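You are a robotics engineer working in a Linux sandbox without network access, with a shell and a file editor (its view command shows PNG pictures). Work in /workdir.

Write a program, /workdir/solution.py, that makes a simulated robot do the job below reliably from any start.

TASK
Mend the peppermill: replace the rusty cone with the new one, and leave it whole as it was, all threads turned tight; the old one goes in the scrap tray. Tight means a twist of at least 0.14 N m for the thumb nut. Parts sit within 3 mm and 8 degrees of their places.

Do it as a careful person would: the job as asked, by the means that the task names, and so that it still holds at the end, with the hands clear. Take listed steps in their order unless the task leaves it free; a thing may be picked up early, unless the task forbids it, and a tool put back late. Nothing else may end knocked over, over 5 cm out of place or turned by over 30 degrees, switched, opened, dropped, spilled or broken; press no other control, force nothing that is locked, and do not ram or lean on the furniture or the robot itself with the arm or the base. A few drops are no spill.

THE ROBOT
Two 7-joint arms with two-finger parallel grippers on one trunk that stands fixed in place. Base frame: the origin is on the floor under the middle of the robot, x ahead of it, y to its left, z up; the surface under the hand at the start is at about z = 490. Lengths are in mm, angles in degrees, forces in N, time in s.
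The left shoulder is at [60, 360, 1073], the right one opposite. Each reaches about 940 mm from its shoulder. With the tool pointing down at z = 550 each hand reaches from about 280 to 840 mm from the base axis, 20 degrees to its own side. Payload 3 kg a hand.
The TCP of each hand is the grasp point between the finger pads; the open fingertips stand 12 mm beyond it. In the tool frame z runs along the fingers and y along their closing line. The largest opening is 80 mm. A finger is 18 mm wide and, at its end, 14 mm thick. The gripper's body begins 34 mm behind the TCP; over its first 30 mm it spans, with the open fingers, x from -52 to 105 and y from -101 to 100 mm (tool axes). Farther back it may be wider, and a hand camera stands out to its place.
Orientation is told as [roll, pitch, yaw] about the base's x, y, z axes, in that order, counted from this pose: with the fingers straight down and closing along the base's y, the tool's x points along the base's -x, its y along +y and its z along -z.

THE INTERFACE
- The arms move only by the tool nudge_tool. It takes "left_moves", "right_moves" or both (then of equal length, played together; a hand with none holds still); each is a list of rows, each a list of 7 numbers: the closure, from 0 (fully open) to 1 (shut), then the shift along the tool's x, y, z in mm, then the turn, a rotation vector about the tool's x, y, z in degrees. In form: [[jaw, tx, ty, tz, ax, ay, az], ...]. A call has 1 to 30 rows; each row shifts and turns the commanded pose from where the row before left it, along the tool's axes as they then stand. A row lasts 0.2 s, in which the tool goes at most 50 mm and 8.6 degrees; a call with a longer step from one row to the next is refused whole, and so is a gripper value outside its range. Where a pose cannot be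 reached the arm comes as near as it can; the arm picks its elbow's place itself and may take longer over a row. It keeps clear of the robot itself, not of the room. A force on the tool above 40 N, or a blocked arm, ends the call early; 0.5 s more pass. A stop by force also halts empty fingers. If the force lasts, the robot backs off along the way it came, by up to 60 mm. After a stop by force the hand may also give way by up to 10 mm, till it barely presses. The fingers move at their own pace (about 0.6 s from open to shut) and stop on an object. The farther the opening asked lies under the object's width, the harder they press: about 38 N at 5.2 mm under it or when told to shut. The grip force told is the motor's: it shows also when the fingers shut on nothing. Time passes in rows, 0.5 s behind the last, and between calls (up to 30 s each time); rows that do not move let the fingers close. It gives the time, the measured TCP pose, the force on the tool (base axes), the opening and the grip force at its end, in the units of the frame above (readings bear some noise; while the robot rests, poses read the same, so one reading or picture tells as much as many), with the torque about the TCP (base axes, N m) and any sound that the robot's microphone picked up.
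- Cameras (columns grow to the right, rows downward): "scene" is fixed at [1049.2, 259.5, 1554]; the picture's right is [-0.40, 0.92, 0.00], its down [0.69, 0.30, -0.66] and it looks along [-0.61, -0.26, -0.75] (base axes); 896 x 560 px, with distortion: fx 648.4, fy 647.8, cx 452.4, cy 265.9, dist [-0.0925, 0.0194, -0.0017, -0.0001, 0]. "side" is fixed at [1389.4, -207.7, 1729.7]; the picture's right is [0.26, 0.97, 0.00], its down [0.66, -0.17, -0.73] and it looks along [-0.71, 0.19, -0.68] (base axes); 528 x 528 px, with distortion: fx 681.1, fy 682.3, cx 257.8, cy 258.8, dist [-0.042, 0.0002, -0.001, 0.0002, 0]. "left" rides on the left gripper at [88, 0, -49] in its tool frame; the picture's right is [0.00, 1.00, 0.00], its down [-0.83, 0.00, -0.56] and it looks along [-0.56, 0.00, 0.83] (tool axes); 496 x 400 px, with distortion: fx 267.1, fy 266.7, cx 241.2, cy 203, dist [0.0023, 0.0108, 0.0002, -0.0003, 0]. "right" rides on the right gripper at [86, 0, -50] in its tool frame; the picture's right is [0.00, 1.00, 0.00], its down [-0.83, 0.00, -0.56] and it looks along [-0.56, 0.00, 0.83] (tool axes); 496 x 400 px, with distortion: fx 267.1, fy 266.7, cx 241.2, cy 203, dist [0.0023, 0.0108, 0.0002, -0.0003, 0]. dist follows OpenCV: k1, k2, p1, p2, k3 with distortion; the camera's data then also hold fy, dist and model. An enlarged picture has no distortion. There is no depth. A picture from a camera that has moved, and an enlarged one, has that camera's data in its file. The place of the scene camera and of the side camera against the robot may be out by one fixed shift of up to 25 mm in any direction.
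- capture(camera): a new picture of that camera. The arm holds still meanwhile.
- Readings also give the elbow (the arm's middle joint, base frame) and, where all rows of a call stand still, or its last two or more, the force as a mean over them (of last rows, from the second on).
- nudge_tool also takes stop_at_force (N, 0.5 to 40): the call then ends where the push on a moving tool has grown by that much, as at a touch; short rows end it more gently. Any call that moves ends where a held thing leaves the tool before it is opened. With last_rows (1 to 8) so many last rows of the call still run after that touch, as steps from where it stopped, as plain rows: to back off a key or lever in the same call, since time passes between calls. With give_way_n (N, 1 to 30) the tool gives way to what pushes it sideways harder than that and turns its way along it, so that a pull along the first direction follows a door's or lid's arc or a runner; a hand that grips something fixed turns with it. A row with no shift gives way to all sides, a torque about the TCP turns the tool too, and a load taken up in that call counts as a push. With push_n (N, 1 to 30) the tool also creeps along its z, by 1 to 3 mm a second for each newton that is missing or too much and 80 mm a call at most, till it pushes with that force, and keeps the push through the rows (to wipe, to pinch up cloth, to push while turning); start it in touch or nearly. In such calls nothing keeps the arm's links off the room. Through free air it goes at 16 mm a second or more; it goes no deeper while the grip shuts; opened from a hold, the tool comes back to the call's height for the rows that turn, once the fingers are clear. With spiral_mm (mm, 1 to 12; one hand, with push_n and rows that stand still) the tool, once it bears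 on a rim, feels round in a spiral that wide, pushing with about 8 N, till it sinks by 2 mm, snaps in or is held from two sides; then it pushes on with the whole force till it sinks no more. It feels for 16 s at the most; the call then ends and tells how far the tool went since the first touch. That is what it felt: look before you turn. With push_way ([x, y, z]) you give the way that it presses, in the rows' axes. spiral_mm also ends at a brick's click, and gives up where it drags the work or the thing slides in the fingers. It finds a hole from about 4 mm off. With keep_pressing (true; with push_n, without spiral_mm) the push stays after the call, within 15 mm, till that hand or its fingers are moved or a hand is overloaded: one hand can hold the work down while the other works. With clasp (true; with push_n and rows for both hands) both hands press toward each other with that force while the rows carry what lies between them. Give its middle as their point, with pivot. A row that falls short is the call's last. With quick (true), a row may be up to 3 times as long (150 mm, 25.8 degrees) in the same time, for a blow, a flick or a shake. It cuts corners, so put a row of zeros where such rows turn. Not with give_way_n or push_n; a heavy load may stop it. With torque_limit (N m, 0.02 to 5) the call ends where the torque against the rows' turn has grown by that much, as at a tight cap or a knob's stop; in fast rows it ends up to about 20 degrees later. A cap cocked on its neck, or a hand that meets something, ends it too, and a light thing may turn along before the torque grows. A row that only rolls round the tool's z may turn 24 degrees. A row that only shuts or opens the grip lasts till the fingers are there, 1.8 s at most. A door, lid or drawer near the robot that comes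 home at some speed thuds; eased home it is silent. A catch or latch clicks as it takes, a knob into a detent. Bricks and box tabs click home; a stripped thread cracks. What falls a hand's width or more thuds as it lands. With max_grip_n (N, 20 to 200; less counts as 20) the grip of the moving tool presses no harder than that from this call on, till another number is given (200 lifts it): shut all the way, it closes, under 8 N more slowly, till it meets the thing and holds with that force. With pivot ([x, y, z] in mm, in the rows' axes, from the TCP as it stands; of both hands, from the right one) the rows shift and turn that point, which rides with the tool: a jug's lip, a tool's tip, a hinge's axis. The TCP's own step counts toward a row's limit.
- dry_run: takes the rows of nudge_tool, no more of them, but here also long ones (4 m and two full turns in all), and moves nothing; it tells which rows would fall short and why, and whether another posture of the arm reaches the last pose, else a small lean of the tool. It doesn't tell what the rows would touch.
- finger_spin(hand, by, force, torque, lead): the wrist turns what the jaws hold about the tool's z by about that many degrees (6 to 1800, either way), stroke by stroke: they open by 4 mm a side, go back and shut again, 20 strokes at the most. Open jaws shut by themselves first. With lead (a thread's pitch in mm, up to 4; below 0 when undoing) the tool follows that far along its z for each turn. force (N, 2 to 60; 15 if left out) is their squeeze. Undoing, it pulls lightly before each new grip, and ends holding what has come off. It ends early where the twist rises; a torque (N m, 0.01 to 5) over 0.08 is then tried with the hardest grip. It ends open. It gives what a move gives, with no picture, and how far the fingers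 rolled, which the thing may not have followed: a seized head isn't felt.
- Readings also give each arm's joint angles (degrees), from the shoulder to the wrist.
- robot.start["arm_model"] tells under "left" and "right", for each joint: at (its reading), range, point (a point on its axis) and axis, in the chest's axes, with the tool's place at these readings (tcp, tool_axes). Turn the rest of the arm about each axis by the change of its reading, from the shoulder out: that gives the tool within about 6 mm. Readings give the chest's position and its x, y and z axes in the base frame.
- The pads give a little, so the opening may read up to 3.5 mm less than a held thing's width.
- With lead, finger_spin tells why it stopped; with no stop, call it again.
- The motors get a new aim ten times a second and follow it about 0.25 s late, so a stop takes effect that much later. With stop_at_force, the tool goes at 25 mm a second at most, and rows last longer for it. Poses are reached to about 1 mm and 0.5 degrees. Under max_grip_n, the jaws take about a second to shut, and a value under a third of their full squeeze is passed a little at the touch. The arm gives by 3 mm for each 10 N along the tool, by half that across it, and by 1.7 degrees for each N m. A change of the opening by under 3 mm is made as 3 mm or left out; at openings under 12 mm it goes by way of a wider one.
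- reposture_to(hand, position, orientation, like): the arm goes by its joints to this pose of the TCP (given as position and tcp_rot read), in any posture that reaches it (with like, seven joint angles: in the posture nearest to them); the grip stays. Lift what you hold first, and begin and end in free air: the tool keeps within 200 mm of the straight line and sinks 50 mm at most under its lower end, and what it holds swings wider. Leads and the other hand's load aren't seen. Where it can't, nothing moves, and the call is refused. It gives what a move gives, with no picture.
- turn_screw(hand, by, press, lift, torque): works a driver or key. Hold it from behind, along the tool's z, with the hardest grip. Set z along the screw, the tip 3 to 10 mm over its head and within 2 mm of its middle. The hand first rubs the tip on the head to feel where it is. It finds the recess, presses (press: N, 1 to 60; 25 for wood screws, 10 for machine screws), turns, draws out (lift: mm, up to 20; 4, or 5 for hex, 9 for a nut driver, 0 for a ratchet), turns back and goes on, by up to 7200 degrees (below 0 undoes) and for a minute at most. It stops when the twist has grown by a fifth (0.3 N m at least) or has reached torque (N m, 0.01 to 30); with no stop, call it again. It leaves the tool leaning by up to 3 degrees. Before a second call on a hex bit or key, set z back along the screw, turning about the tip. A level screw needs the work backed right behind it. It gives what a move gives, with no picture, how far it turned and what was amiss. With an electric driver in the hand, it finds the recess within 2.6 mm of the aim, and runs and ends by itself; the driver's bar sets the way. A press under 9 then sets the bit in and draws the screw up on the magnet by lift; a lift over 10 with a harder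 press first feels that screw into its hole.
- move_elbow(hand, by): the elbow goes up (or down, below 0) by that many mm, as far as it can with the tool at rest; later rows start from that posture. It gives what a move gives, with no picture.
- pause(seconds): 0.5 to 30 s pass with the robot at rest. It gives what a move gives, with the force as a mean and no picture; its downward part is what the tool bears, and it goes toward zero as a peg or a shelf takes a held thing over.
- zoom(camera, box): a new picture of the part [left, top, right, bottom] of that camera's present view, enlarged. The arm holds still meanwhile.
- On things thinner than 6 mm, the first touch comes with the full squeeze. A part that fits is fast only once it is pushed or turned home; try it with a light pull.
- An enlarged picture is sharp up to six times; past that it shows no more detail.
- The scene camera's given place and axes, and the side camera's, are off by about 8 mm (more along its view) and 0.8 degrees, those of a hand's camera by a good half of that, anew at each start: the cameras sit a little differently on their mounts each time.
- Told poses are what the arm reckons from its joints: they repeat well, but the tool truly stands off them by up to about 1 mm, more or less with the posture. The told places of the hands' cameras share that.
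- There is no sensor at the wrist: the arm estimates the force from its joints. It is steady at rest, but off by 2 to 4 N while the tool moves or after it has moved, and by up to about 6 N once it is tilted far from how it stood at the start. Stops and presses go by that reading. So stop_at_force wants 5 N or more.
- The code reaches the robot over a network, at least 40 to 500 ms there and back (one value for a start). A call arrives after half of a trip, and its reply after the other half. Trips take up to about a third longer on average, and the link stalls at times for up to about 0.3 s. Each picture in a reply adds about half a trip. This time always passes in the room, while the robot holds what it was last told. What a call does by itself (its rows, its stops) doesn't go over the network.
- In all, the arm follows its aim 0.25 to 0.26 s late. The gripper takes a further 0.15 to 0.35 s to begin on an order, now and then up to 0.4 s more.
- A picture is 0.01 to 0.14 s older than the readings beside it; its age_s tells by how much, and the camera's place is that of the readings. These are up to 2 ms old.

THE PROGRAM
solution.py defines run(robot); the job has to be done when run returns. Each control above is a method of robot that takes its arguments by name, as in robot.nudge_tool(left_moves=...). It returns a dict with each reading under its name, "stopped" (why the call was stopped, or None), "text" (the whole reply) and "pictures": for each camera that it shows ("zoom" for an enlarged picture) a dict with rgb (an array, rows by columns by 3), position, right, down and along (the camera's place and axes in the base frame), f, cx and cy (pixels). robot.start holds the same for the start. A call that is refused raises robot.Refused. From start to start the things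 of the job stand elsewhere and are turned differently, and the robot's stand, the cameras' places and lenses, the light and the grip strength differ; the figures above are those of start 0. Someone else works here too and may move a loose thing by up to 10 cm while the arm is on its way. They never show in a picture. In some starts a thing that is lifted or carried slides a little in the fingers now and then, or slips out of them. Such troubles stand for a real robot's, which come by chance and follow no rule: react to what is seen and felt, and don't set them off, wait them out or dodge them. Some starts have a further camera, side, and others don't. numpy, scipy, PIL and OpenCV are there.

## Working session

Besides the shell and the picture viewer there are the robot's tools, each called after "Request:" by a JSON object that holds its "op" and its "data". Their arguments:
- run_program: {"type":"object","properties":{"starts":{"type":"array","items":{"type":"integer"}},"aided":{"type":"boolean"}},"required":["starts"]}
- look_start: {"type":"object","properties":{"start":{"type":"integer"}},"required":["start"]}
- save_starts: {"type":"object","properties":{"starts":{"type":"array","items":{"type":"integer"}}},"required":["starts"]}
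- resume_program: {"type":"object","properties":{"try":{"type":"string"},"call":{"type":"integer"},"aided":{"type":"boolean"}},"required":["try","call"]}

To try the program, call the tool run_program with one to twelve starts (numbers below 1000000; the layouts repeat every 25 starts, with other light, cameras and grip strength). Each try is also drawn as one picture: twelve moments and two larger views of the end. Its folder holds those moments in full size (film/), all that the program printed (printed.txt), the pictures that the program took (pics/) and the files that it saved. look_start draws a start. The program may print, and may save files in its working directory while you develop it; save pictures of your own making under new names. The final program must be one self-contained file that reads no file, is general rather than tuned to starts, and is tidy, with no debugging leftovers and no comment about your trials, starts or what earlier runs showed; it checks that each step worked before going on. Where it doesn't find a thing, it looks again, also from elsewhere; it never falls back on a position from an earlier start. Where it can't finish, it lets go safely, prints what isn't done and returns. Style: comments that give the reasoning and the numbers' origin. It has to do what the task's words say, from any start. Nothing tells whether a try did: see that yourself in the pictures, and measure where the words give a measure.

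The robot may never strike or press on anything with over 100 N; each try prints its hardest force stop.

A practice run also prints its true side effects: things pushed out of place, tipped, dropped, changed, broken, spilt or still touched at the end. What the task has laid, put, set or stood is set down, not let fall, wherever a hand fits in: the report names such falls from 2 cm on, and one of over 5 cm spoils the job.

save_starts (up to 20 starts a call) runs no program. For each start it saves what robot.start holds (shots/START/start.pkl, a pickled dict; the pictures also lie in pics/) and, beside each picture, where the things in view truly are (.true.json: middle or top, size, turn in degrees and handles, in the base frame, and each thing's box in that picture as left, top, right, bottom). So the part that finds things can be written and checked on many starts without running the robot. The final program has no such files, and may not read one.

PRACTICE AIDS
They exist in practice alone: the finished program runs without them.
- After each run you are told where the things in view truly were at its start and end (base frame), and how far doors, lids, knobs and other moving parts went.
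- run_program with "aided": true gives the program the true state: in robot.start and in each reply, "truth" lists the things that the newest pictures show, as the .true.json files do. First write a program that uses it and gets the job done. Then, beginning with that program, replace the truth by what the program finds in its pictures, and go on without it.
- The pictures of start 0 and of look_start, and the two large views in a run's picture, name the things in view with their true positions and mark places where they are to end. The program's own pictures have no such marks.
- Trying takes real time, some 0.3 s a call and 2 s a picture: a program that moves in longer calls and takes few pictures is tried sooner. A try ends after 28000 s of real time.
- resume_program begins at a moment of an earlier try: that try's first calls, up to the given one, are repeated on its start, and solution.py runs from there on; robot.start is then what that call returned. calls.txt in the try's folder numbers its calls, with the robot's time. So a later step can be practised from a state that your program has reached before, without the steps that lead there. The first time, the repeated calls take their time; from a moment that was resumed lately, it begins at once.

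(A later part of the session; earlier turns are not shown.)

```bash
cd /workdir; cat runs/057_start2047/log.txt | cut -c1-220; cat src/d_arm.py
```

```text
120|0 STEP park crank
120|0 DO pick_up crank
120|0 PLAN proper_grasp none 0.0
120|0 PLAN makeshift_grasp none 16.0
120|0 DO drag crank
120|0 DO fetch crank
120|0 STEP unload
121|352  N1  [759.0, 31.8, 1037.6] [0.1, -0.1, 64.8] F [-0.4, 0.5, -0.4] Tz -0.06 o 54.0 0.0 J [28, 49, -6, 49, 4, 82, 88] 
122|358  N26  [400.1, 560.4, 1194.6] [-0.2, 0.0, -0.1] F [0.5, 1.5, -1.3] Tz -0.16 o 54.0 0.1 J [9, -36, -30, 129, -17, 83, -14] 
122|358 PLAN makeshift_grasp ok 6.3
123|372  R30  [775.7, -129.1, 1184.6] [7.0, 37.1, -136.4] F [-0.3, -0.6, -0.8] Tz 0.01 o 43.0 0.0 J [74, 58, -93, 88, 87, 69, 119] ['right hand out of reach, approached as far as the arm can: row 23 (row 23: joint 7 at i
124|375  R9  [801.7, -204.8, 924.0] [7.0, 37.2, -136.4] F [0.1, -0.7, 0.3] Tz 0.11 o 43.0 0.1 J [65, 70, -74, 96, 109, 57, 96] 
124|375 RESID [   0.08  111.77 -133.6 ] 6.6
124|375 SWIVEL 64 lean 44 slack 74 right
125|382  R30  [526.4, -133.5, 1022.9] [-0.3, 0.0, 0.3] F [0.0, -0.6, 0.4] Tz 0.07 o 43.0 0.1 J [109, 58, -100, 123, 58, 80, -14] 
126|383  R1  [526.4, -133.5, 1022.8] [-0.3, 0.0, 0.2] F [-0.2, -0.8, 0.4] Tz 0.06 o 43.0 0.1 J [109, 58, -100, 123, 58, 80, -14] 
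126|383 RESID [ 0.1  -0.8  -0.21] 0.3
126|383 SWIVEL 63 lean 0 slack 259 right
127|385  R7  [527.0, -133.4, 1184.5] [-0.3, 0.0, 0.2] F [-1.6, -1.8, -1.7] Tz -0.05 o 43.0 0.1 J [108, 52, -113, 107, 47, 96, -10] 
127|385 RESID [-0.5 -0.7  0.1] 0.3
128|390 UNWRING 63 19 [400.10 -560.20 1184.60 y-180.0 t179.7] 43.0
129|397  R30  [715.2, -480.2, 1122.0] [-14.7, 42.6, -169.0] F [-1.2, -0.1, -0.1] Tz -0.05 o 43.0 0.1 J [16, 8, -33, 112, 58, 43, 110] 
130|400  R9  [715.3, -479.6, 849.0] [-14.7, 42.5, -168.9] F [0.0, -1.3, -0.1] Tz 0.12 o 43.0 0.1 J [8, 36, -24, 111, 96, 40, 73] 
130|400 RESID [-152.1   347.47 -233.06] 0.26
130|400 SWIVEL 17 lean 44 slack 74 right
130|400 SETBACK the arm fell short of its goal
130|400 STEP unload
131|401  R1  [715.3, -479.6, 849.1] [-14.6, 42.5, -168.9] F [0.0, -1.3, -0.3] Tz 0.12 o 57.0 0.0 J [8, 36, -24, 111, 96, 40, 73] 
132|408  R30  [515.1, -528.9, 1185.0] [16.1, 0.4, -59.8] F [-0.1, -0.3, -1.5] Tz 0.14 o 57.0 0.0 J [19, -25, -38, 126, -4, 64, 44] 
133|411  R12  [400.2, -557.8, 1185.3] [-0.2, 0.0, -0.3] F [-0.9, 0.1, -0.6] Tz -0.16 o 57.0 0.1 J [22, -41, -38, 130, -24, 84, -6] 
133|411 RESID [-0.2  2.2 -0.7] 0.2
133|411 DO pick_up crank
133|411 PLAN proper_grasp none 0.0
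133|411 PLAN makeshift_grasp none 15.2
133|411 DO drag crank
133|411 DO fetch crank
133|411 STEP unload
134|433  N1  [400.4, 560.6, 1194.5] [-0.1, 0.0, -0.1] F [0.8, 1.4, -0.3] Tz -0.04 o 68.0 0.0 J [9, -36, -30, 129, -17, 83, -14] 
135|434  N4  [400.4, 560.6, 1194.5] [-0.2, 0.0, -0.1] F [0.8, 1.4, -0.3] Tz -0.04 o 68.0 0.1 J [9, -36, -30, 129, -17, 83, -14] 
135|434 RESID [-0.4  0.6  0.1] 0.2
135|434 PLAN makeshift_grasp ok 6.9
136|448  R30  [775.8, -127.3, 1183.3] [7.5, 36.7, -136.1] F [-1.0, -0.2, -0.7] Tz -0.03 o 43.0 0.1 J [74, 61, -96, 88, 90, 72, 119] ['right hand out of reach, approached as far as the arm can: row 23 (row 23: joint 7 at 
137|450  R9  [802.6, -208.0, 923.7] [7.5, 36.7, -136.3] F [-0.9, -0.3, 0.3] Tz -0.04 o 43.0 0.1 J [65, 73, -76, 96, 111, 59, 97] 
137|450 RESID [   0.07  115.08 -134.04] 7.03
137|450 SWIVEL 68 lean 44 slack 74 right
138|457  R30  [526.0, -134.0, 1022.8] [0.4, 0.1, 0.3] F [-0.5, -0.1, -0.8] Tz -0.05 o 43.0 0.1 J [108, 64, -101, 123, 62, 85, -17] 
139|458  R1  [526.2, -134.1, 1022.7] [0.4, 0.1, 0.3] F [-0.5, -0.2, -0.8] Tz -0.05 o 43.0 0.1 J [108, 64, -101, 123, 62, 85, -17] 
139|458 RESID [ 0.3  -1.4  -0.11] 0.41
139|458 SWIVEL 68 lean 0 slack 259 right
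140|460  R7  [526.2, -134.1, 1184.7] [0.3, -0.1, 0.2] F [-1.7, -0.1, -1.0] Tz -0.01 o 43.0 0.1 J [106, 56, -114, 107, 51, 100, -12] 
140|460 RESID [ 0.3 -1.4 -0.1] 0.32
141|464 UNWRING 68 19 [399.70 -559.60 1184.90 y-179.8 t179.8] 43.0
142|472  R30  [715.2, -480.2, 1121.7] [-14.6, 42.6, -169.2] F [-0.8, -0.6, 0.0] Tz -0.14 o 43.0 0.0 J [17, 8, -34, 112, 58, 43, 110] 
143|474  R9  [715.7, -479.7, 849.3] [-14.5, 42.4, -168.9] F [0.3, -0.8, -0.7] Tz 0.01 o 43.0 0.1 J [8, 36, -24, 111, 96, 40, 73] 
143|474 RESID [-151.62  347.65 -233.07] 0.05
143|474 SWIVEL 16 lean 44 slack 74 right
143|474 SETBACK the arm fell short of its goal
143|474 STEP unload
144|476  R1  [715.7, -479.7, 849.5] [-14.5, 42.4, -168.9] F [0.4, -0.9, -0.7] Tz 0.02 o 57.0 0.1 J [8, 36, -24, 111, 96, 40, 73] 
145|482  R30  [514.5, -530.7, 1183.9] [16.2, 0.3, -59.3] F [0.6, 0.0, -0.5] Tz 0.03 o 57.0 0.1 J [18, -25, -37, 126, -3, 64, 43] 
146|486  R12  [399.4, -559.6, 1183.4] [-0.1, 0.0, -0.2] F [-1.0, 0.0, 0.2] Tz -0.05 o 57.0 0.2 J [20, -41, -38, 131, -24, 84, -8] 
146|486 RESID [0.6 0.4 1.2] 0.1
146|486 DO pick_up crank
146|486 PLAN proper_grasp none 0.0
146|486 PLAN makeshift_grasp none 16.6
146|486 DO drag crank
146|486 DO fetch crank
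146|486 STEP unload
147|509  N1  [400.4, 560.5, 1194.5] [-0.2, 0.0, -0.1] F [1.5, 0.7, -0.8] Tz -0.23 o 80.0 0.0 J [9, -36, -30, 129, -17, 83, -14] 
148|510  N4  [400.4, 560.5, 1194.5] [-0.2, 0.0, -0.1] F [1.6, 0.6, -0.8] Tz -0.22 o 80.0 0.0 J [9, -36, -30, 129, -17, 83, -14] 
148|510 PLAN makeshift_grasp ok 5.6
149|523  R30  [774.7, -130.5, 1183.2] [7.4, 37.0, -136.1] F [0.0, 0.9, 0.2] Tz -0.09 o 43.0 0.1 J [75, 56, -92, 88, 85, 67, 118] ['right hand out of reach, approached as far as the arm can: row 23 (row 23: joint 7 at its
150|526  R9  [801.6, -205.1, 923.0] [7.4, 37.0, -136.1] F [-1.5, -1.0, -0.2] Tz -0.14 o 43.0 0.0 J [64, 68, -72, 96, 107, 55, 96] 
150|526 RESID [  -0.71  112.19 -133.06] 6.74
150|526 SWIVEL 62 lean 44 slack 74 right
151|533  R30  [526.0, -133.4, 1023.2] [0.2, 0.0, -0.3] F [-0.1, 0.3, -0.6] Tz -0.11 o 43.0 0.2 J [110, 55, -99, 124, 56, 78, -12] 
152|534  R1  [526.1, -133.4, 1023.2] [0.2, 0.0, -0.4] F [-0.1, 0.2, -0.4] Tz -0.1 o 43.0 0.1 J [110, 55, -99, 124, 56, 78, -12] 
152|534 RESID [ 0.4  -0.7  -0.61] 0.2
152|534 SWIVEL 59 lean 0 slack 259 right
153|536  R7  [526.2, -134.2, 1185.9] [0.4, 0.0, 0.1] F [-1.0, 0.1, -0.6] Tz -0.12 o 43.0 0.1 J [110, 49, -112, 108, 45, 95, -8] 
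153|536 RESID [ 0.3 -1.5 -1.3] 0.4
154|541 UNWRING 59 19 [400.20 -559.70 1184.50 y180.0 t179.8] 43.0
155|548  R30  [715.1, -480.1, 1121.4] [-14.4, 42.6, -169.0] F [-0.1, -1.5, -0.7] Tz 0.05 o 43.0 0.1 J [18, 8, -34, 112, 58, 43, 110] 
156|551  R9  [715.3, -479.7, 848.6] [-14.4, 42.5, -168.9] F [0.3, -0.1, 0.6] Tz 0.13 o 43.0 0.1 J [9, 36, -24, 111, 97, 40, 73] 
156|551 RESID [-152.38  347.64 -232.81] 0.1
156|551 SWIVEL 17 lean 44 slack 74 right
156|551 SETBACK the arm fell short of its goal
156|551 STEP unload
157|552  R1  [715.2, -479.7, 848.7] [-14.4, 42.5, -168.9] F [0.2, -0.2, 0.7] Tz 0.14 o 57.0 0.1 J [9, 36, -24, 111, 97, 40, 73] 
158|559  R30  [515.2, -530.9, 1185.4] [16.1, 0.3, -59.8] F [-0.5, -0.1, -0.6] Tz -0.04 o 57.0 0.0 J [18, -25, -36, 125, -3, 64, 43] 
159|562  R12  [400.2, -559.6, 1185.6] [0.2, 0.1, -0.1] F [-0.6, -1.5, -0.4] Tz 0.06 o 57.0 0.1 J [21, -41, -39, 130, -24, 85, -7] 
159|562 RESID [-0.2  0.4 -1. ] 0.22
159|562 DO pick_up crank
159|562 PLAN proper_grasp none 0.0
159|562 PLAN makeshift_grasp none 13.7
159|562 DO drag crank
159|562 DO fetch crank
159|562 STEP unload
160|582  N1  [400.7, 560.6, 1194.7] [-0.2, 0.0, -0.1] F [1.0, 0.9, -1.4] Tz -0.15 o 80.0 0.0 J [9, -35, -30, 129, -17, 83, -14] 
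161|584  N4  [400.7, 560.6, 1194.7] [-0.2, 0.0, -0.1] F [1.0, 0.9, -1.4] Tz -0.14 o 80.0 0.2 J [9, -35, -30, 129, -17, 83, -14] 
161|584 RESID [-0.7  0.6 -0.1] 0.2
161|584 PLAN makeshift_grasp ok 6.0
162|596  R30  [774.8, -130.4, 1185.4] [7.0, 37.0, -136.3] F [-0.7, 0.8, -0.6] Tz -0.18 o 43.0 0.1 J [74, 58, -94, 88, 87, 70, 119] ['right hand out of reach, approached as far as the arm can: row 23 (row 23: joint 7 at i
163|600  R9  [802.2, -205.5, 924.7] [7.0, 37.0, -136.3] F [-0.6, -0.7, -1.5] Tz 0.02 o 43.0 0.1 J [64, 70, -74, 96, 108, 57, 96] 
163|600 RESID [   0.81  112.46 -134.07] 6.8
163|600 SWIVEL 64 lean 44 slack 74 right
164|607  R30  [525.8, -132.9, 1021.9] [0.1, -0.3, -0.1] F [0.1, -0.6, -0.4] Tz 0.04 o 43.0 0.0 J [110, 58, -100, 124, 58, 80, -14] 
165|608  R1  [525.8, -132.8, 1022.0] [0.1, -0.3, -0.1] F [0.2, -0.6, -0.5] Tz 0.03 o 43.0 0.0 J [110, 58, -100, 124, 58, 80, -14] 
165|608 RESID [ 0.7  -0.1   0.59] 0.32
165|608 SWIVEL 63 lean 0 slack 259 right
166|610  R7  [525.3, -133.3, 1184.3] [0.1, -0.3, -0.1] F [-1.8, -0.8, -0.6] Tz 0.08 o 43.0 0.1 J [109, 52, -113, 108, 47, 96, -9] 
166|610 RESID [ 1.2 -0.6  0.3] 0.32
167|614 UNWRING 62 19 [400.30 -559.70 1184.10 y-179.9 t179.9] 43.0
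168|621  R30  [715.0, -480.5, 1122.1] [-14.4, 42.5, -169.0] F [-2.1, 0.4, -0.8] Tz -0.04 o 43.0 0.1 J [18, 9, -35, 112, 58, 43, 110] 
169|624  R9  [715.0, -479.5, 848.7] [-14.4, 42.4, -168.9] F [-0.3, -0.4, -0.1] Tz -0.01 o 43.0 0.1 J [9, 36, -25, 111, 97, 40, 73] 
169|624 RESID [-152.5   347.33 -232.98] 0.05
169|624 SWIVEL 17 lean 44 slack 74 right
169|624 SETBACK the arm fell short of its goal
169|624 STEP unload
170|625  R1  [715.0, -479.5, 848.9] [-14.4, 42.4, -168.9] F [-0.4, -0.4, -0.1] Tz -0.01 o 57.0 0.0 J [9, 36, -25, 111, 97, 40, 73] 
171|632  R30  [515.1, -531.0, 1184.9] [16.1, 0.3, -59.5] F [0.1, -0.4, -1.3] Tz -0.12 o 57.0 0.0 J [19, -25, -38, 126, -3, 64, 43] 
172|636  R12  [399.8, -560.0, 1184.7] [-0.1, 0.1, 0.0] F [-0.8, 0.0, -0.8] Tz -0.1 o 57.0 0.1 J [21, -41, -38, 130, -24, 84, -8] 
172|636 DO pick_up crank
172|636 PLAN proper_grasp none 0.0
172|636 PLAN makeshift_grasp none 13.7
172|636 DO drag crank
172|636 DO fetch crank
172|636 STEP unload
173|655  N1  [400.6, 560.4, 1194.9] [-0.2, 0.0, -0.1] F [1.6, 0.4, -0.8] Tz 0.02 o 80.0 0.0 J [8, -35, -30, 129, -17, 83, -14] 
174|657  N4  [400.6, 560.4, 1194.9] [-0.2, 0.0, -0.1] F [1.5, 0.4, -0.8] Tz 0.0 o 80.0 0.0 J [8, -35, -30, 129, -17, 83, -14] 
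174|657 RESID [-0.6  0.4 -0.3] 0.2
174|657 PLAN makeshift_grasp ok 5.7
175|669  R30  [775.1, -130.9, 1184.7] [6.9, 37.2, -136.4] F [-0.2, 0.6, -0.9] Tz -0.04 o 43.0 0.0 J [74, 57, -93, 88, 86, 69, 119] ['right hand out of reach, approached as far as the arm can: row 23 (row 23: joint 7 at i
176|673  R9  [802.0, -205.7, 924.5] [6.9, 37.2, -136.4] F [-0.4, -1.7, -1.4] Tz 0.17 o 43.0 0.0 J [64, 69, -73, 96, 108, 56, 96] 
176|673 RESID [   0.5   112.61 -134.12] 6.62
176|673 SWIVEL 63 lean 44 slack 74 right
177|680  R30  [525.7, -132.3, 1022.9] [-0.2, -0.3, -0.1] F [-0.3, 0.5, -1.0] Tz -0.03 o 43.0 0.2 J [110, 57, -100, 124, 57, 79, -13] 
178|681  R1  [525.9, -132.3, 1022.8] [-0.2, -0.2, -0.1] F [-0.2, 0.5, -1.0] Tz -0.03 o 43.0 0.1 J [110, 57, -100, 124, 57, 79, -13] 
178|681 RESID [ 0.6   0.4  -0.21] 0.28
178|681 SWIVEL 61 lean 0 slack 259 right
179|683  R7  [525.7, -132.5, 1184.7] [-0.2, -0.2, -0.1] F [-0.4, -0.5, -0.7] Tz -0.05 o 43.0 0.2 J [109, 51, -113, 108, 46, 95, -8] 
179|683 RESID [ 0.8  0.2 -0.1] 0.28
180|688 UNWRING 61 19 [399.90 -559.20 1184.60 y-180.0 t179.9] 43.0
181|695  R30  [715.0, -479.8, 1121.2] [-14.4, 42.6, -169.1] F [0.1, 0.2, -2.4] Tz -0.12 o 43.0 0.1 J [19, 8, -35, 112, 58, 43, 110] 
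182|698  R9  [714.7, -479.5, 848.7] [-14.4, 42.5, -168.9] F [-1.4, -0.9, 1.4] Tz 0.04 o 43.0 0.0 J [8, 36, -23, 111, 96, 39, 73] 
182|698 RESID [-152.72  347.23 -233.16] 0.1
182|698 SWIVEL 16 lean 44 slack 74 right
182|698 SETBACK the arm fell short of its goal
182|698 STEP unload
183|699  R1  [714.8, -479.4, 848.8] [-14.4, 42.5, -168.9] F [-1.2, -0.9, 1.4] Tz 0.04 o 57.0 0.0 J [8, 36, -23, 111, 96, 40, 73] 
184|706  R30  [516.7, -530.4, 1185.2] [16.1, 0.3, -59.5] F [-0.4, -0.5, -1.0] Tz 0.0 o 57.0 0.1 J [19, -25, -38, 125, -3, 64, 43] 
185|709  R12  [400.9, -560.1, 1185.1] [0.3, 0.0, 0.0] F [-1.1, -1.1, 0.9] Tz 0.0 o 57.0 0.0 J [21, -40, -38, 130, -24, 84, -8] 
185|709 RESID [-0.9 -0.1 -0.5] 0.3
185|709 DO pick_up crank
185|709 PLAN proper_grasp none 0.0
185|709 PLAN makeshift_grasp none 13.7
185|709 DO drag crank
185|709 DO fetch crank
185|709 STEP unload
186|728  N1  [400.5, 560.2, 1194.8] [-0.2, 0.0, -0.1] F [0.4, 0.5, -0.4] Tz 0.0 o 80.0 0.1 J [8, -35, -30, 129, -17, 83, -14] 
187|730  N4  [400.5, 560.2, 1194.8] [-0.2, 0.0, -0.1] F [0.3, 0.4, -0.4] Tz -0.01 o 80.0 0.1 J [8, -35, -30, 129, -17, 83, -14] 
187|730 PLAN makeshift_grasp ok 5.6
188|742  R30  [775.1, -131.4, 1184.5] [7.2, 36.7, -136.0] F [0.1, 0.5, -1.0] Tz -0.13 o 43.0 0.0 J [74, 54, -90, 88, 83, 66, 119] ['right hand out of reach, approached as far as the arm can: row 23 (row 23: joint 7 at it
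189|746  R9  [801.9, -207.7, 924.4] [7.2, 36.7, -136.0] F [-0.5, 0.0, -0.7] Tz -0.1 o 43.0 0.0 J [63, 66, -70, 96, 105, 54, 95] 
189|746 RESID [   0.08  114.43 -134.85] 7.06
189|746 SWIVEL 60 lean 44 slack 74 right
190|752  R30  [526.7, -132.3, 1021.9] [0.0, -0.1, 0.1] F [-0.5, -0.9, -0.2] Tz -0.19 o 43.0 0.0 J [111, 51, -98, 124, 53, 75, -11] 
190|752 RESID [-0.2   0.4   0.69] 0.1
190|752 SWIVEL 55 lean 0 slack 259 right
191|755  R7  [525.2, -132.6, 1184.0] [0.0, -0.1, 0.1] F [-1.4, -0.9, -0.6] Tz 0.0 o 43.0 0.0 J [112, 46, -112, 108, 42, 92, -6] 
191|755 RESID [1.3 0.1 0.6] 0.1
192|759 UNWRING 55 19 [400.10 -559.30 1184.50 y-179.9 t179.8] 43.0
193|766  R30  [714.9, -480.0, 1122.0] [-14.6, 42.5, -168.9] F [-1.7, -0.2, 0.9] Tz -0.19 o 43.0 0.0 J [16, 8, -33, 112, 58, 43, 110] 
194|769  R9  [715.4, -479.7, 848.9] [-14.6, 42.4, -168.9] F [-0.5, 1.1, -0.1] Tz -0.12 o 43.0 0.1 J [8, 36, -24, 111, 96, 40, 73] 
194|769 RESID [-152.11  347.62 -232.96] 0.15
194|769 SWIVEL 16 lean 44 slack 74 right
194|769 SETBACK the arm fell short of its goal
194|769 STEP unload
195|770  R1  [715.4, -479.7, 849.0] [-14.6, 42.4, -168.9] F [-0.4, 0.9, -0.1] Tz -0.12 o 57.0 0.1 J [8, 36, -24, 111, 96, 40, 73] 
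196|777  R30  [514.2, -529.4, 1184.8] [16.1, 0.4, -59.5] F [-1.7, -0.3, -2.4] Tz -0.09 o 57.0 0.0 J [19, -25, -38, 126, -3, 64, 44] 
197|780  R12  [398.8, -559.4, 1184.5] [-0.2, 0.0, 0.0] F [-1.2, -0.1, -1.5] Tz -0.11 o 57.0 0.1 J [21, -41, -38, 131, -24, 84, -7] 
197|780 RESID [1.2 0.6 0.1] 0.2
197|780 DO pick_up crank
197|780 PLAN proper_grasp none 0.0
197|780 PLAN makeshift_grasp none 14.2
197|780 DO drag crank
197|780 DO fetch crank
197|780 STEP unload
198|801  N1  [400.1, 560.2, 1194.7] [0.2, -0.2, -0.1] F [0.3, 0.2, -1.1] Tz -0.12 o 80.0 0.0 J [8, -36, -30, 130, -17, 82, -14] 
199|802  N4  [400.1, 560.2, 1194.7] [0.2, -0.2, -0.1] F [0.3, 0.1, -1.1] Tz -0.12 o 80.0 0.0 J [8, -36, -30, 130, -17, 82, -14] 
199|802 PLAN makeshift_grasp ok 5.9
200|815  R30  [774.7, -129.9, 1184.1] [7.4, 37.4, -136.1] F [-0.6, -0.2, -1.8] Tz -0.13 o 43.0 0.0 J [75, 57, -93, 88, 86, 68, 118] ['right hand out of reach, approached as far as the arm can: row 23 (row 23: joint 7 at 
201|819  R9  [801.6, -205.3, 923.5] [7.4, 37.3, -136.1] F [-1.2, 0.3, 0.0] Tz -0.22 o 43.0 0.1 J [64, 69, -73, 96, 108, 56, 96] 
201|819 RESID [  -0.4   112.28 -133.49] 6.44
201|819 SWIVEL 62 lean 44 slack 74 right
202|826  R30  [526.5, -132.6, 1023.9] [-0.1, 0.0, 0.1] F [-1.0, 0.3, 0.1] Tz 0.0 o 43.0 0.0 J [110, 57, -100, 123, 57, 79, -13] 
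203|826  R1  [526.7, -132.7, 1023.9] [-0.1, 0.0, 0.1] F [-1.0, 0.2, 0.0] Tz 0.01 o 43.0 0.0 J [110, 57, -100, 123, 57, 79, -13] 
203|826 RESID [-0.2   0.   -1.31] 0.1
< truncated lines 199-203 >
...  R30  [715.4, -480.3, 1121.1] [-14.3, 42.4, -168.9] F [-1.2, 0.5, -1.7] Tz -0.24 o 43.0 0.0 J [16, 8, -33, 112, 58, 43, 111] 
207|843  R9  [715.6, -479.4, 849.1] [-14.3, 42.3, -168.9] F [-1.5, 0.0, -0.4] Tz -0.09 o 43.0 0.0 J [8, 36, -24, 111, 96, 40, 73] 
207|843 RESID [-151.78  347.38 -232.88] 0.19
207|843 SWIVEL 16 lean 44 slack 74 right
207|843 SETBACK the arm fell short of its goal
207|843 STEP unload
208|844  R1  [715.6, -479.4, 849.0] [-14.3, 42.3, -168.9] F [-1.7, -0.1, -0.2] Tz -0.07 o 57.0 0.0 J [8, 36, -24, 111, 96, 39, 73] 
209|851  R30  [514.3, -531.7, 1184.3] [16.4, 0.6, -59.6] F [0.3, -0.5, -0.3] Tz 0.08 o 57.0 0.1 J [16, -24, -36, 126, -2, 64, 42] 
210|854  R12  [398.9, -561.0, 1183.6] [0.2, -0.1, -0.1] F [-1.3, -0.2, -0.9] Tz 0.05 o 57.0 0.0 J [20, -41, -38, 130, -23, 84, -8] 
210|854 RESID [ 1.1 -1.   1. ] 0.22
210|854 DO pick_up crank
210|854 PLAN proper_grasp none 0.0
210|854 PLAN makeshift_grasp none 15.6
210|854 DO drag crank
210|854 DO fetch crank
210|854 STEP unload
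211|876  N1  [400.2, 560.2, 1194.7] [0.2, -0.2, -0.1] F [1.1, 1.2, -0.4] Tz -0.09 o 80.0 0.1 J [8, -36, -29, 130, -17, 82, -14] 
212|878  N4  [400.2, 560.2, 1194.7] [0.2, -0.2, -0.1] F [1.1, 1.2, -0.4] Tz -0.11 o 80.0 0.1 J [8, -36, -29, 130, -17, 82, -14] 
212|878 PLAN makeshift_grasp ok 6.7
213|892  R30  [774.3, -131.7, 1184.3] [6.9, 37.2, -136.4] F [-0.4, 1.0, -0.4] Tz -0.02 o 43.0 0.1 J [75, 54, -90, 88, 83, 66, 119] ['right hand out of reach, approached as far as the arm can: row 23 (row 23: joint 7 at i
214|895  R9  [800.9, -205.8, 924.5] [6.9, 37.1, -136.5] F [-0.7, -0.3, -1.1] Tz 0.01 o 43.0 0.0 J [63, 66, -70, 96, 106, 54, 95] 
214|895 RESID [  -0.31  112.31 -134.81] 6.72
214|895 SWIVEL 59 lean 44 slack 74 right
215|902  R30  [526.1, -133.8, 1021.9] [0.0, -0.2, 0.2] F [-0.3, -0.3, -0.8] Tz 0.0 o 43.0 0.0 J [111, 52, -98, 124, 53, 75, -11] 
216|903  R1  [526.2, -133.8, 1021.9] [0.0, -0.2, 0.1] F [-0.3, -0.2, -0.7] Tz -0.01 o 43.0 0.1 J [111, 52, -98, 124, 53, 75, -11] 
216|903 RESID [ 0.3  -1.1   0.69] 0.2
216|903 SWIVEL 56 lean 0 slack 259 right
217|905  R7  [525.7, -133.7, 1183.7] [0.0, -0.2, 0.1] F [-0.3, -1.0, -1.0] Tz -0.04 o 43.0 0.0 J [112, 47, -112, 108, 42, 92, -6] 
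217|905 RESID [ 0.8 -1.   0.9] 0.2
218|909 UNWRING 56 19 [400.40 -559.40 1184.60 y180.0 t179.8] 43.0
219|916  R30  [715.1, -479.7, 1122.1] [-14.3, 42.5, -169.1] F [0.1, 0.2, -0.3] Tz -0.11 o 43.0 0.1 J [17, 8, -34, 112, 58, 43, 110] 
220|919  R9  [715.0, -479.2, 849.1] [-14.4, 42.4, -169.0] F [1.4, -1.1, -1.1] Tz 0.17 o 43.0 0.0 J [8, 36, -24, 111, 96, 40, 73] 
220|919 RESID [-152.19  346.98 -233.16] 0.12
220|919 SWIVEL 16 lean 44 slack 74 right
220|919 SETBACK the arm fell short of its goal
220|919 STEP unload
221|920  R1  [715.0, -479.2, 849.2] [-14.4, 42.4, -168.9] F [1.2, -0.9, -1.2] Tz 0.14 o 57.0 0.1 J [8, 36, -24, 111, 96, 40, 73] 
222|927  R30  [514.7, -531.5, 1184.3] [16.3, 0.4, -59.6] F [-0.5, 0.5, 0.1] Tz -0.03 o 57.0 0.0 J [18, -25, -37, 126, -3, 64, 43] 
223|930  R12  [400.2, -561.4, 1184.3] [0.2, -0.3, 0.2] F [-0.2, 0.0, 0.0] Tz 0.08 o 57.0 0.0 J [20, -41, -38, 130, -24, 84, -8] 
223|930 RESID [-0.2 -1.4  0.3] 0.36
223|930 DO pick_up crank
223|930 PLAN proper_grasp none 0.0
223|930 PLAN makeshift_grasp none 15.0
223|930 DO drag crank
223|930 DO fetch crank
223|930 STEP unload
224|952  N1  [400.2, 560.0, 1194.8] [0.2, -0.2, -0.1] F [1.4, 1.1, -0.1] Tz -0.07 o 80.0 0.1 J [8, -36, -29, 130, -17, 82, -14] 
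225|953  N4  [400.2, 560.0, 1194.8] [0.2, -0.2, -0.1] F [1.4, 1.2, -0.1] Tz -0.07 o 80.0 0.0 J [8, -36, -29, 130, -17, 82, -14] 
225|953 PLAN makeshift_grasp ok 6.1
226|966  R30  [775.5, -131.3, 1183.6] [7.1, 37.1, -136.3] F [-0.6, 0.7, 0.2] Tz -0.12 o 43.0 0.1 J [75, 56, -92, 88, 85, 67, 119] ['right hand out of reach, approached as far as the arm can: row 23 (row 23: joint 7 at it
227|970  R9  [802.2, -206.7, 923.4] [7.1, 37.1, -136.3] F [-0.8, -0.6, -0.7] Tz 0.01 o 43.0 0.0 J [64, 67, -71, 96, 107, 55, 95] 
227|970 RESID [  -0.23  113.8  -133.58] 6.69
227|970 SWIVEL 61 lean 44 slack 74 right
228|977  R30  [526.1, -133.0, 1023.4] [0.0, 0.1, 0.0] F [-0.5, -0.7, 0.8] Tz -0.06 o 43.0 0.1 J [110, 53, -99, 124, 54, 77, -12] 
229|978  R1  [526.1, -132.8, 1023.4] [0.0, 0.1, 0.0] F [-0.5, -0.7, 0.6] Tz -0.06 o 43.0 0.1 J [111, 53, -99, 124, 54, 77, -12] 
229|978 RESID [ 0.4  -0.1  -0.81] 0.1
229|978 SWIVEL 58 lean 0 slack 259 right
230|980  R7  [525.8, -133.1, 1185.0] [0.0, 0.1, 0.0] F [-1.0, -0.2, -0.7] Tz -0.04 o 43.0 0.0 J [111, 48, -112, 108, 44, 94, -7] 
230|980 RESID [ 0.7 -0.4 -0.4] 0.1
231|984 UNWRING 58 19 [400.40 -559.70 1184.50 y180.0 t179.8] 43.0
232|992  R30  [715.4, -480.4, 1121.5] [-14.4, 42.4, -168.8] F [0.6, 0.2, -0.1] Tz 0.06 o 43.0 0.1 J [17, 8, -34, 112, 58, 43, 110] 
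233|994  R9  [715.2, -479.5, 848.7] [-14.4, 42.4, -168.9] F [-0.5, -0.2, -0.5] Tz -0.1 o 43.0 0.0 J [8, 36, -24, 111, 96, 40, 73] 
233|994 RESID [-152.36  347.4  -232.86] 0.05
233|994 SWIVEL 16 lean 44 slack 74 right
233|994 SETBACK the arm fell short of its goal
233|994 STEP unload
234|996  R1  [715.2, -479.5, 848.8] [-14.4, 42.4, -168.8] F [-0.6, -0.2, -0.5] Tz -0.1 o 57.0 0.0 J [8, 36, -24, 111, 96, 40, 73] 
235|1003  R30  [515.7, -530.3, 1184.5] [16.3, 0.6, -59.4] F [0.1, 0.2, -1.0] Tz 0.11 o 57.0 0.2 J [19, -25, -38, 125, -3, 64, 43] 
236|1006  R12  [400.4, -559.9, 1184.9] [0.3, -0.1, -0.2] F [-0.6, -1.4, 0.4] Tz -0.03 o 57.0 0.0 J [21, -41, -38, 130, -24, 84, -7] 
236|1006 DO pick_up crank
236|1006 PLAN proper_grasp none 0.0
236|1006 PLAN makeshift_grasp none 15.0
236|1006 DO drag crank
236|1006 DO fetch crank
236|1006 STEP unload
237|1028  N1  [400.4, 560.3, 1194.6] [0.2, -0.2, -0.1] F [0.0, 1.1, -1.2] Tz 0.02 o 80.0 0.1 J [8, -36, -29, 130, -17, 82, -14] 
238|1029  N4  [400.4, 560.3, 1194.6] [0.2, -0.2, -0.1] F [0.1, 1.1, -1.1] Tz 0.01 o 80.0 0.0 J [8, -36, -29, 130, -17, 82, -14] 
238|1029 PLAN makeshift_grasp ok 6.1
239|1041  R30  [774.8, -127.7, 1185.3] [7.2, 37.0, -136.2] F [-1.6, -0.1, -1.6] Tz 0.01 o 43.0 0.0 J [75, 57, -93, 88, 86, 68, 119] ['right hand out of reach, approached as far as the arm can: row 23 (row 23: joint 7 at 
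240|1044  R9  [801.2, -206.0, 924.6] [7.2, 37.0, -136.3] F [-1.2, -0.5, -0.6] Tz -0.04 o 43.0 0.0 J [64, 68, -73, 96, 107, 56, 96] 
240|1044 RESID [  -0.05  112.58 -134.77] 6.77
240|1044 SWIVEL 62 lean 44 slack 74 right
241|1051  R30  [526.2, -133.6, 1022.1] [0.3, -0.1, -0.1] F [0.5, 0.3, -1.2] Tz -0.01 o 43.0 0.0 J [110, 56, -99, 124, 57, 78, -13] 
242|1052  R1  [526.3, -133.7, 1022.1] [0.3, -0.1, -0.2] F [0.4, 0.1, -1.0] Tz -0.02 o 43.0 0.1 J [110, 56, -99, 124, 57, 78, -13] 
242|1052 RESID [ 0.2  -1.    0.49] 0.32
242|1052 SWIVEL 60 lean 0 slack 259 right
243|1054  R7  [525.8, -133.8, 1184.8] [0.3, -0.1, -0.2] F [-0.6, -0.5, -0.3] Tz -0.03 o 43.0 0.1 J [110, 50, -113, 108, 46, 95, -8] 
243|1054 RESID [ 0.7 -1.1 -0.2] 0.32
244|1058 UNWRING 60 19 [399.70 -559.90 1184.90 y179.9 t179.8] 43.0
245|1066  R30  [714.9, -479.8, 1121.7] [-14.3, 42.7, -169.0] F [-0.5, -1.0, 0.2] Tz 0.03 o 43.0 0.1 J [18, 8, -34, 112, 58, 43, 110] 
246|1068  R9  [714.8, -479.7, 849.2] [-14.3, 42.5, -168.9] F [-0.8, 0.1, -1.0] Tz 0.0 o 43.0 0.1 J [9, 36, -24, 111, 97, 40, 73] 
246|1068 RESID [-152.34  347.35 -233.53] 0.17
246|1068 SWIVEL 17 lean 44 slack 74 right
246|1068 SETBACK the arm fell short of its goal
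246|1068 STEP unload
247|1070  R1  [714.8, -479.7, 849.3] [-14.3, 42.5, -168.9] F [-0.8, 0.0, -0.9] Tz 0.0 o 57.0 0.0 J [9, 36, -24, 111, 97, 40, 73] 
248|1076  R30  [517.1, -531.2, 1184.6] [16.4, 0.5, -59.3] F [-0.5, -0.8, -1.0] Tz -0.12 o 57.0 0.1 J [16, -24, -36, 125, -1, 64, 42] 
249|1080  R12  [401.9, -560.4, 1185.0] [0.3, -0.2, 0.1] F [-1.2, -0.9, -0.8] Tz 0.06 o 57.0 0.1 J [20, -40, -38, 130, -23, 84, -8] 
249|1080 RESID [-1.9 -0.4 -0.4] 0.36
249|1080 FAILURE ten attempts failed
249|1080 STEP unload
250|1081  N1  [400.5, 560.0, 1194.6] [0.2, -0.2, -0.1] F [1.5, 1.5, 0.7] Tz -0.13 o 80.0 0.1 J [8, -36, -29, 130, -17, 82, -14] 
251|1084  N10  [496.2, 263.3, 1193.8] [0.2, 0.0, 0.1] F [0.2, 0.8, -2.5] Tz -0.15 o 80.0 0.1 J [20, -21, -7, 122, -3, 78, 15] 
251|1084 RESID [-0.1  0.1  0.8] 0.1
251|1084 END rss 104 cpu 266 real 598


# ------------------------------------------------------------------------------------------ arm

DOWN = np.diag([-1.0, 1.0, -1.0, 1.0])   # the tool at roll, pitch and yaw zero


def tool(position, yaw, lean=(0.0, 0.0)):
    """A tool pose: fingers down, turned by yaw, then leaned by a level rotation vector."""
    return shift(*position) @ turn(*lean) @ turn(z=yaw) @ DOWN


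class Arm:
    """One arm. Rows count from the commanded pose, so that is kept here as aim."""

    def __init__(self, robot, side):
        self.robot, self.side = robot, side
        self.shoulder = np.array([60.0, 360.0 if side == 'left' else -360.0, 1073.0])
        low, high = robot.start['arm_model'][side]['range'][6]
        self.roll_middle, self.roll_half = (low + high) / 2, (high - low) / 2
        self.read(robot.start)
        self.aim = self.home = self.pose
        # Here it waits while the other arm works.
        self.aside = tool((400, math.copysign(560, self.shoulder[1]), self.pose[2, 3]), 0)
        self.asked = min(self.opening, 80.0)

    def read(self, reply):
        angles = reply[f'{self.side}_tcp_rot']
        self.pose = shift(*reply[f'{self.side}_position'])
        self.pose[:3, :3] = Rotation.from_euler('xyz', angles, degrees=True).as_matrix()
        self.pose = self.pose @ DOWN
        self.opening = reply[f'{self.side}_opening']
        self.elbow = np.array(reply[f'{self.side}_elbow'])
        self.torque = np.array(reply[f'{self.side}_wrist_torque'])

    def middle_yaw(self, position):
        """The yaw at which the last joint is in the middle of its range."""
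        return bearing(position - self.shoulder) + self.roll_middle

    def coordinates(self, pose):
        """Position, yaw and lean of a pose, with the yaw counted as the last joint runs."""
        axis = np.cross([0, 0, -1], pose[:3, 2])
        lean = axis[:2] / max(np.linalg.norm(axis), 1e-9) * tilt(pose @ DOWN)
        middle = self.middle_yaw(pose[:3, 3])
        yaw = bearing((turn(*-lean) @ pose @ DOWN)[:3, 0])
        return np.array([*pose[:3, 3], middle + wrap(yaw - middle), *lean])

    def wrist(self, pose):
        """By the arm's model the wrist lies 210 mm behind the TCP and 88 mm off the tool's axis."""
        axis = pose[:3, 2]
        behind = pose[:3, 3] - 210 * axis
        inward = np.cross(np.cross(axis, self.shoulder - behind), axis)
        return behind + 88 * inward / np.linalg.norm(inward)

    def slack(self, pose):
        """How far a pose lies within reach: the stretched arm carries the wrist 719 mm out."""
        return 719 - np.linalg.norm(self.wrist(pose) - self.shoulder)

    def reaches(self, pose):
        off = abs(self.coordinates(pose)[3] - self.middle_yaw(pose[:3, 3]))
        return self.slack(pose) > 0 and off < self.roll_half - 12

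    def within_reach(self, pose, margin=12.0):
        """The pose, drawn in level toward the shoulder as far as needed."""
        while self.slack(pose) < margin and apart(pose, shift(*self.shoulder)) > 300:
            inward = (self.shoulder - pose[:3, 3])[:2]
            pose = shift(*(2 * inward / np.linalg.norm(inward))) @ pose
        return pose

    def play(self, poses, **options):
        """Run one row to each pose. Returns why the arm stopped short, or None."""
        for first in range(0, len(poses), 30):
            rows = []
            for pose in poses[first:first + 30]:
                step = inv(self.aim) @ pose
                angles = Rotation.from_matrix(step[:3, :3]).as_rotvec(degrees=True)
                rows.append([1 - self.asked / 80, *step[:3, 3].tolist(), *angles.tolist()])
                self.aim = pose
            reply = self.robot.nudge_tool(**{f'{self.side}_moves': rows}, **options)
            self.read(reply)
            if reply['stopped'] or 'push_n' in options:
                self.aim = self.pose
            if reply['stopped']:
                return reply['stopped']
        return None

    def line(self, start, goal, step=45.0, angle=8.0):
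        """Poses from start to goal, with a shorter step at each end for a gentle start and stop."""
        a, b = self.coordinates(start), self.coordinates(goal)
        swing = abs(b[3] - a[3]) + np.linalg.norm(b[4:] - a[4:])
        count = math.ceil(max(np.linalg.norm(b[:3] - a[:3]) / step, swing / angle, 1e-6))
        shares = np.append((np.arange(count) + 0.5) / count, 1.0)
        return [tool(c[:3], c[3], c[4:]) for c in a + shares[:, None] * (b - a)]

    def move(self, *goals):
        """Go through free air, resting at each goal so that the lagging arm cuts no corner."""
        poses = []
        for start, goal in zip((self.aim, *goals), goals):
            if not np.allclose(start, goal, atol=0.01):
                poses += self.line(start, goal) + [goal]
        stopped = self.play(poses + [goals[-1]])
        # One reading may be a millimetre short of settled, but their mean is the true aim.
        aim, reading = self.coordinates(self.aim), self.coordinates(self.pose)
        c = aim + (reading - aim) * (0.2 if np.abs(reading - aim).max() < 3 else 1.0)
        self.aim = tool(c[:3], c[3], c[4:])
        return stopped

    def feel(self, goal, force=6.0, speed=25.0):
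        """Go slowly toward the goal until the push grows by force. Returns why it stopped."""
        poses = self.line(self.aim, goal, step=speed * 0.2, angle=2.0)
        stopped = self.play(poses, stop_at_force=force)
        way = goal[:3, 3] - poses[0][:3, 3]
        if stopped and np.linalg.norm(way) > 0.1:
            # The aim now lies on the line, as far along as the tool got.
            left = (goal[:3, 3] - self.pose[:3, 3]) @ way / (way @ way)
            self.aim = shift(*(-left * way)) @ goal
        return stopped

    def swivel(self):
        """How far the elbow has swung aside from the top, about the line from shoulder to wrist."""
        line = self.wrist(self.pose) - self.shoulder
        now, top = np.cross(line, self.elbow - self.shoulder), np.cross(line, [0, 0, 1])
        return math.degrees(math.atan2(np.linalg.norm(np.cross(now, top)), now @ top))

    def reset(self):
        """Go back by the joints to the pose and the posture in which the arm began."""
        position, orientation, joints = (self.robot.start[f'{self.side}_{reading}']
                                         for reading in ('position', 'tcp_rot', 'joint angles'))
        with contextlib.suppress(self.robot.Refused):
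            self.read(self.robot.reposture_to(hand=self.side, position=position,
                                              orientation=orientation, like=joints))
            self.aim = self.home

    def grip(self, opening):
        """Set the fingers in a call of its own: they begin late, and must be done before a move."""
        self.asked = opening
        self.play([self.aim])
```

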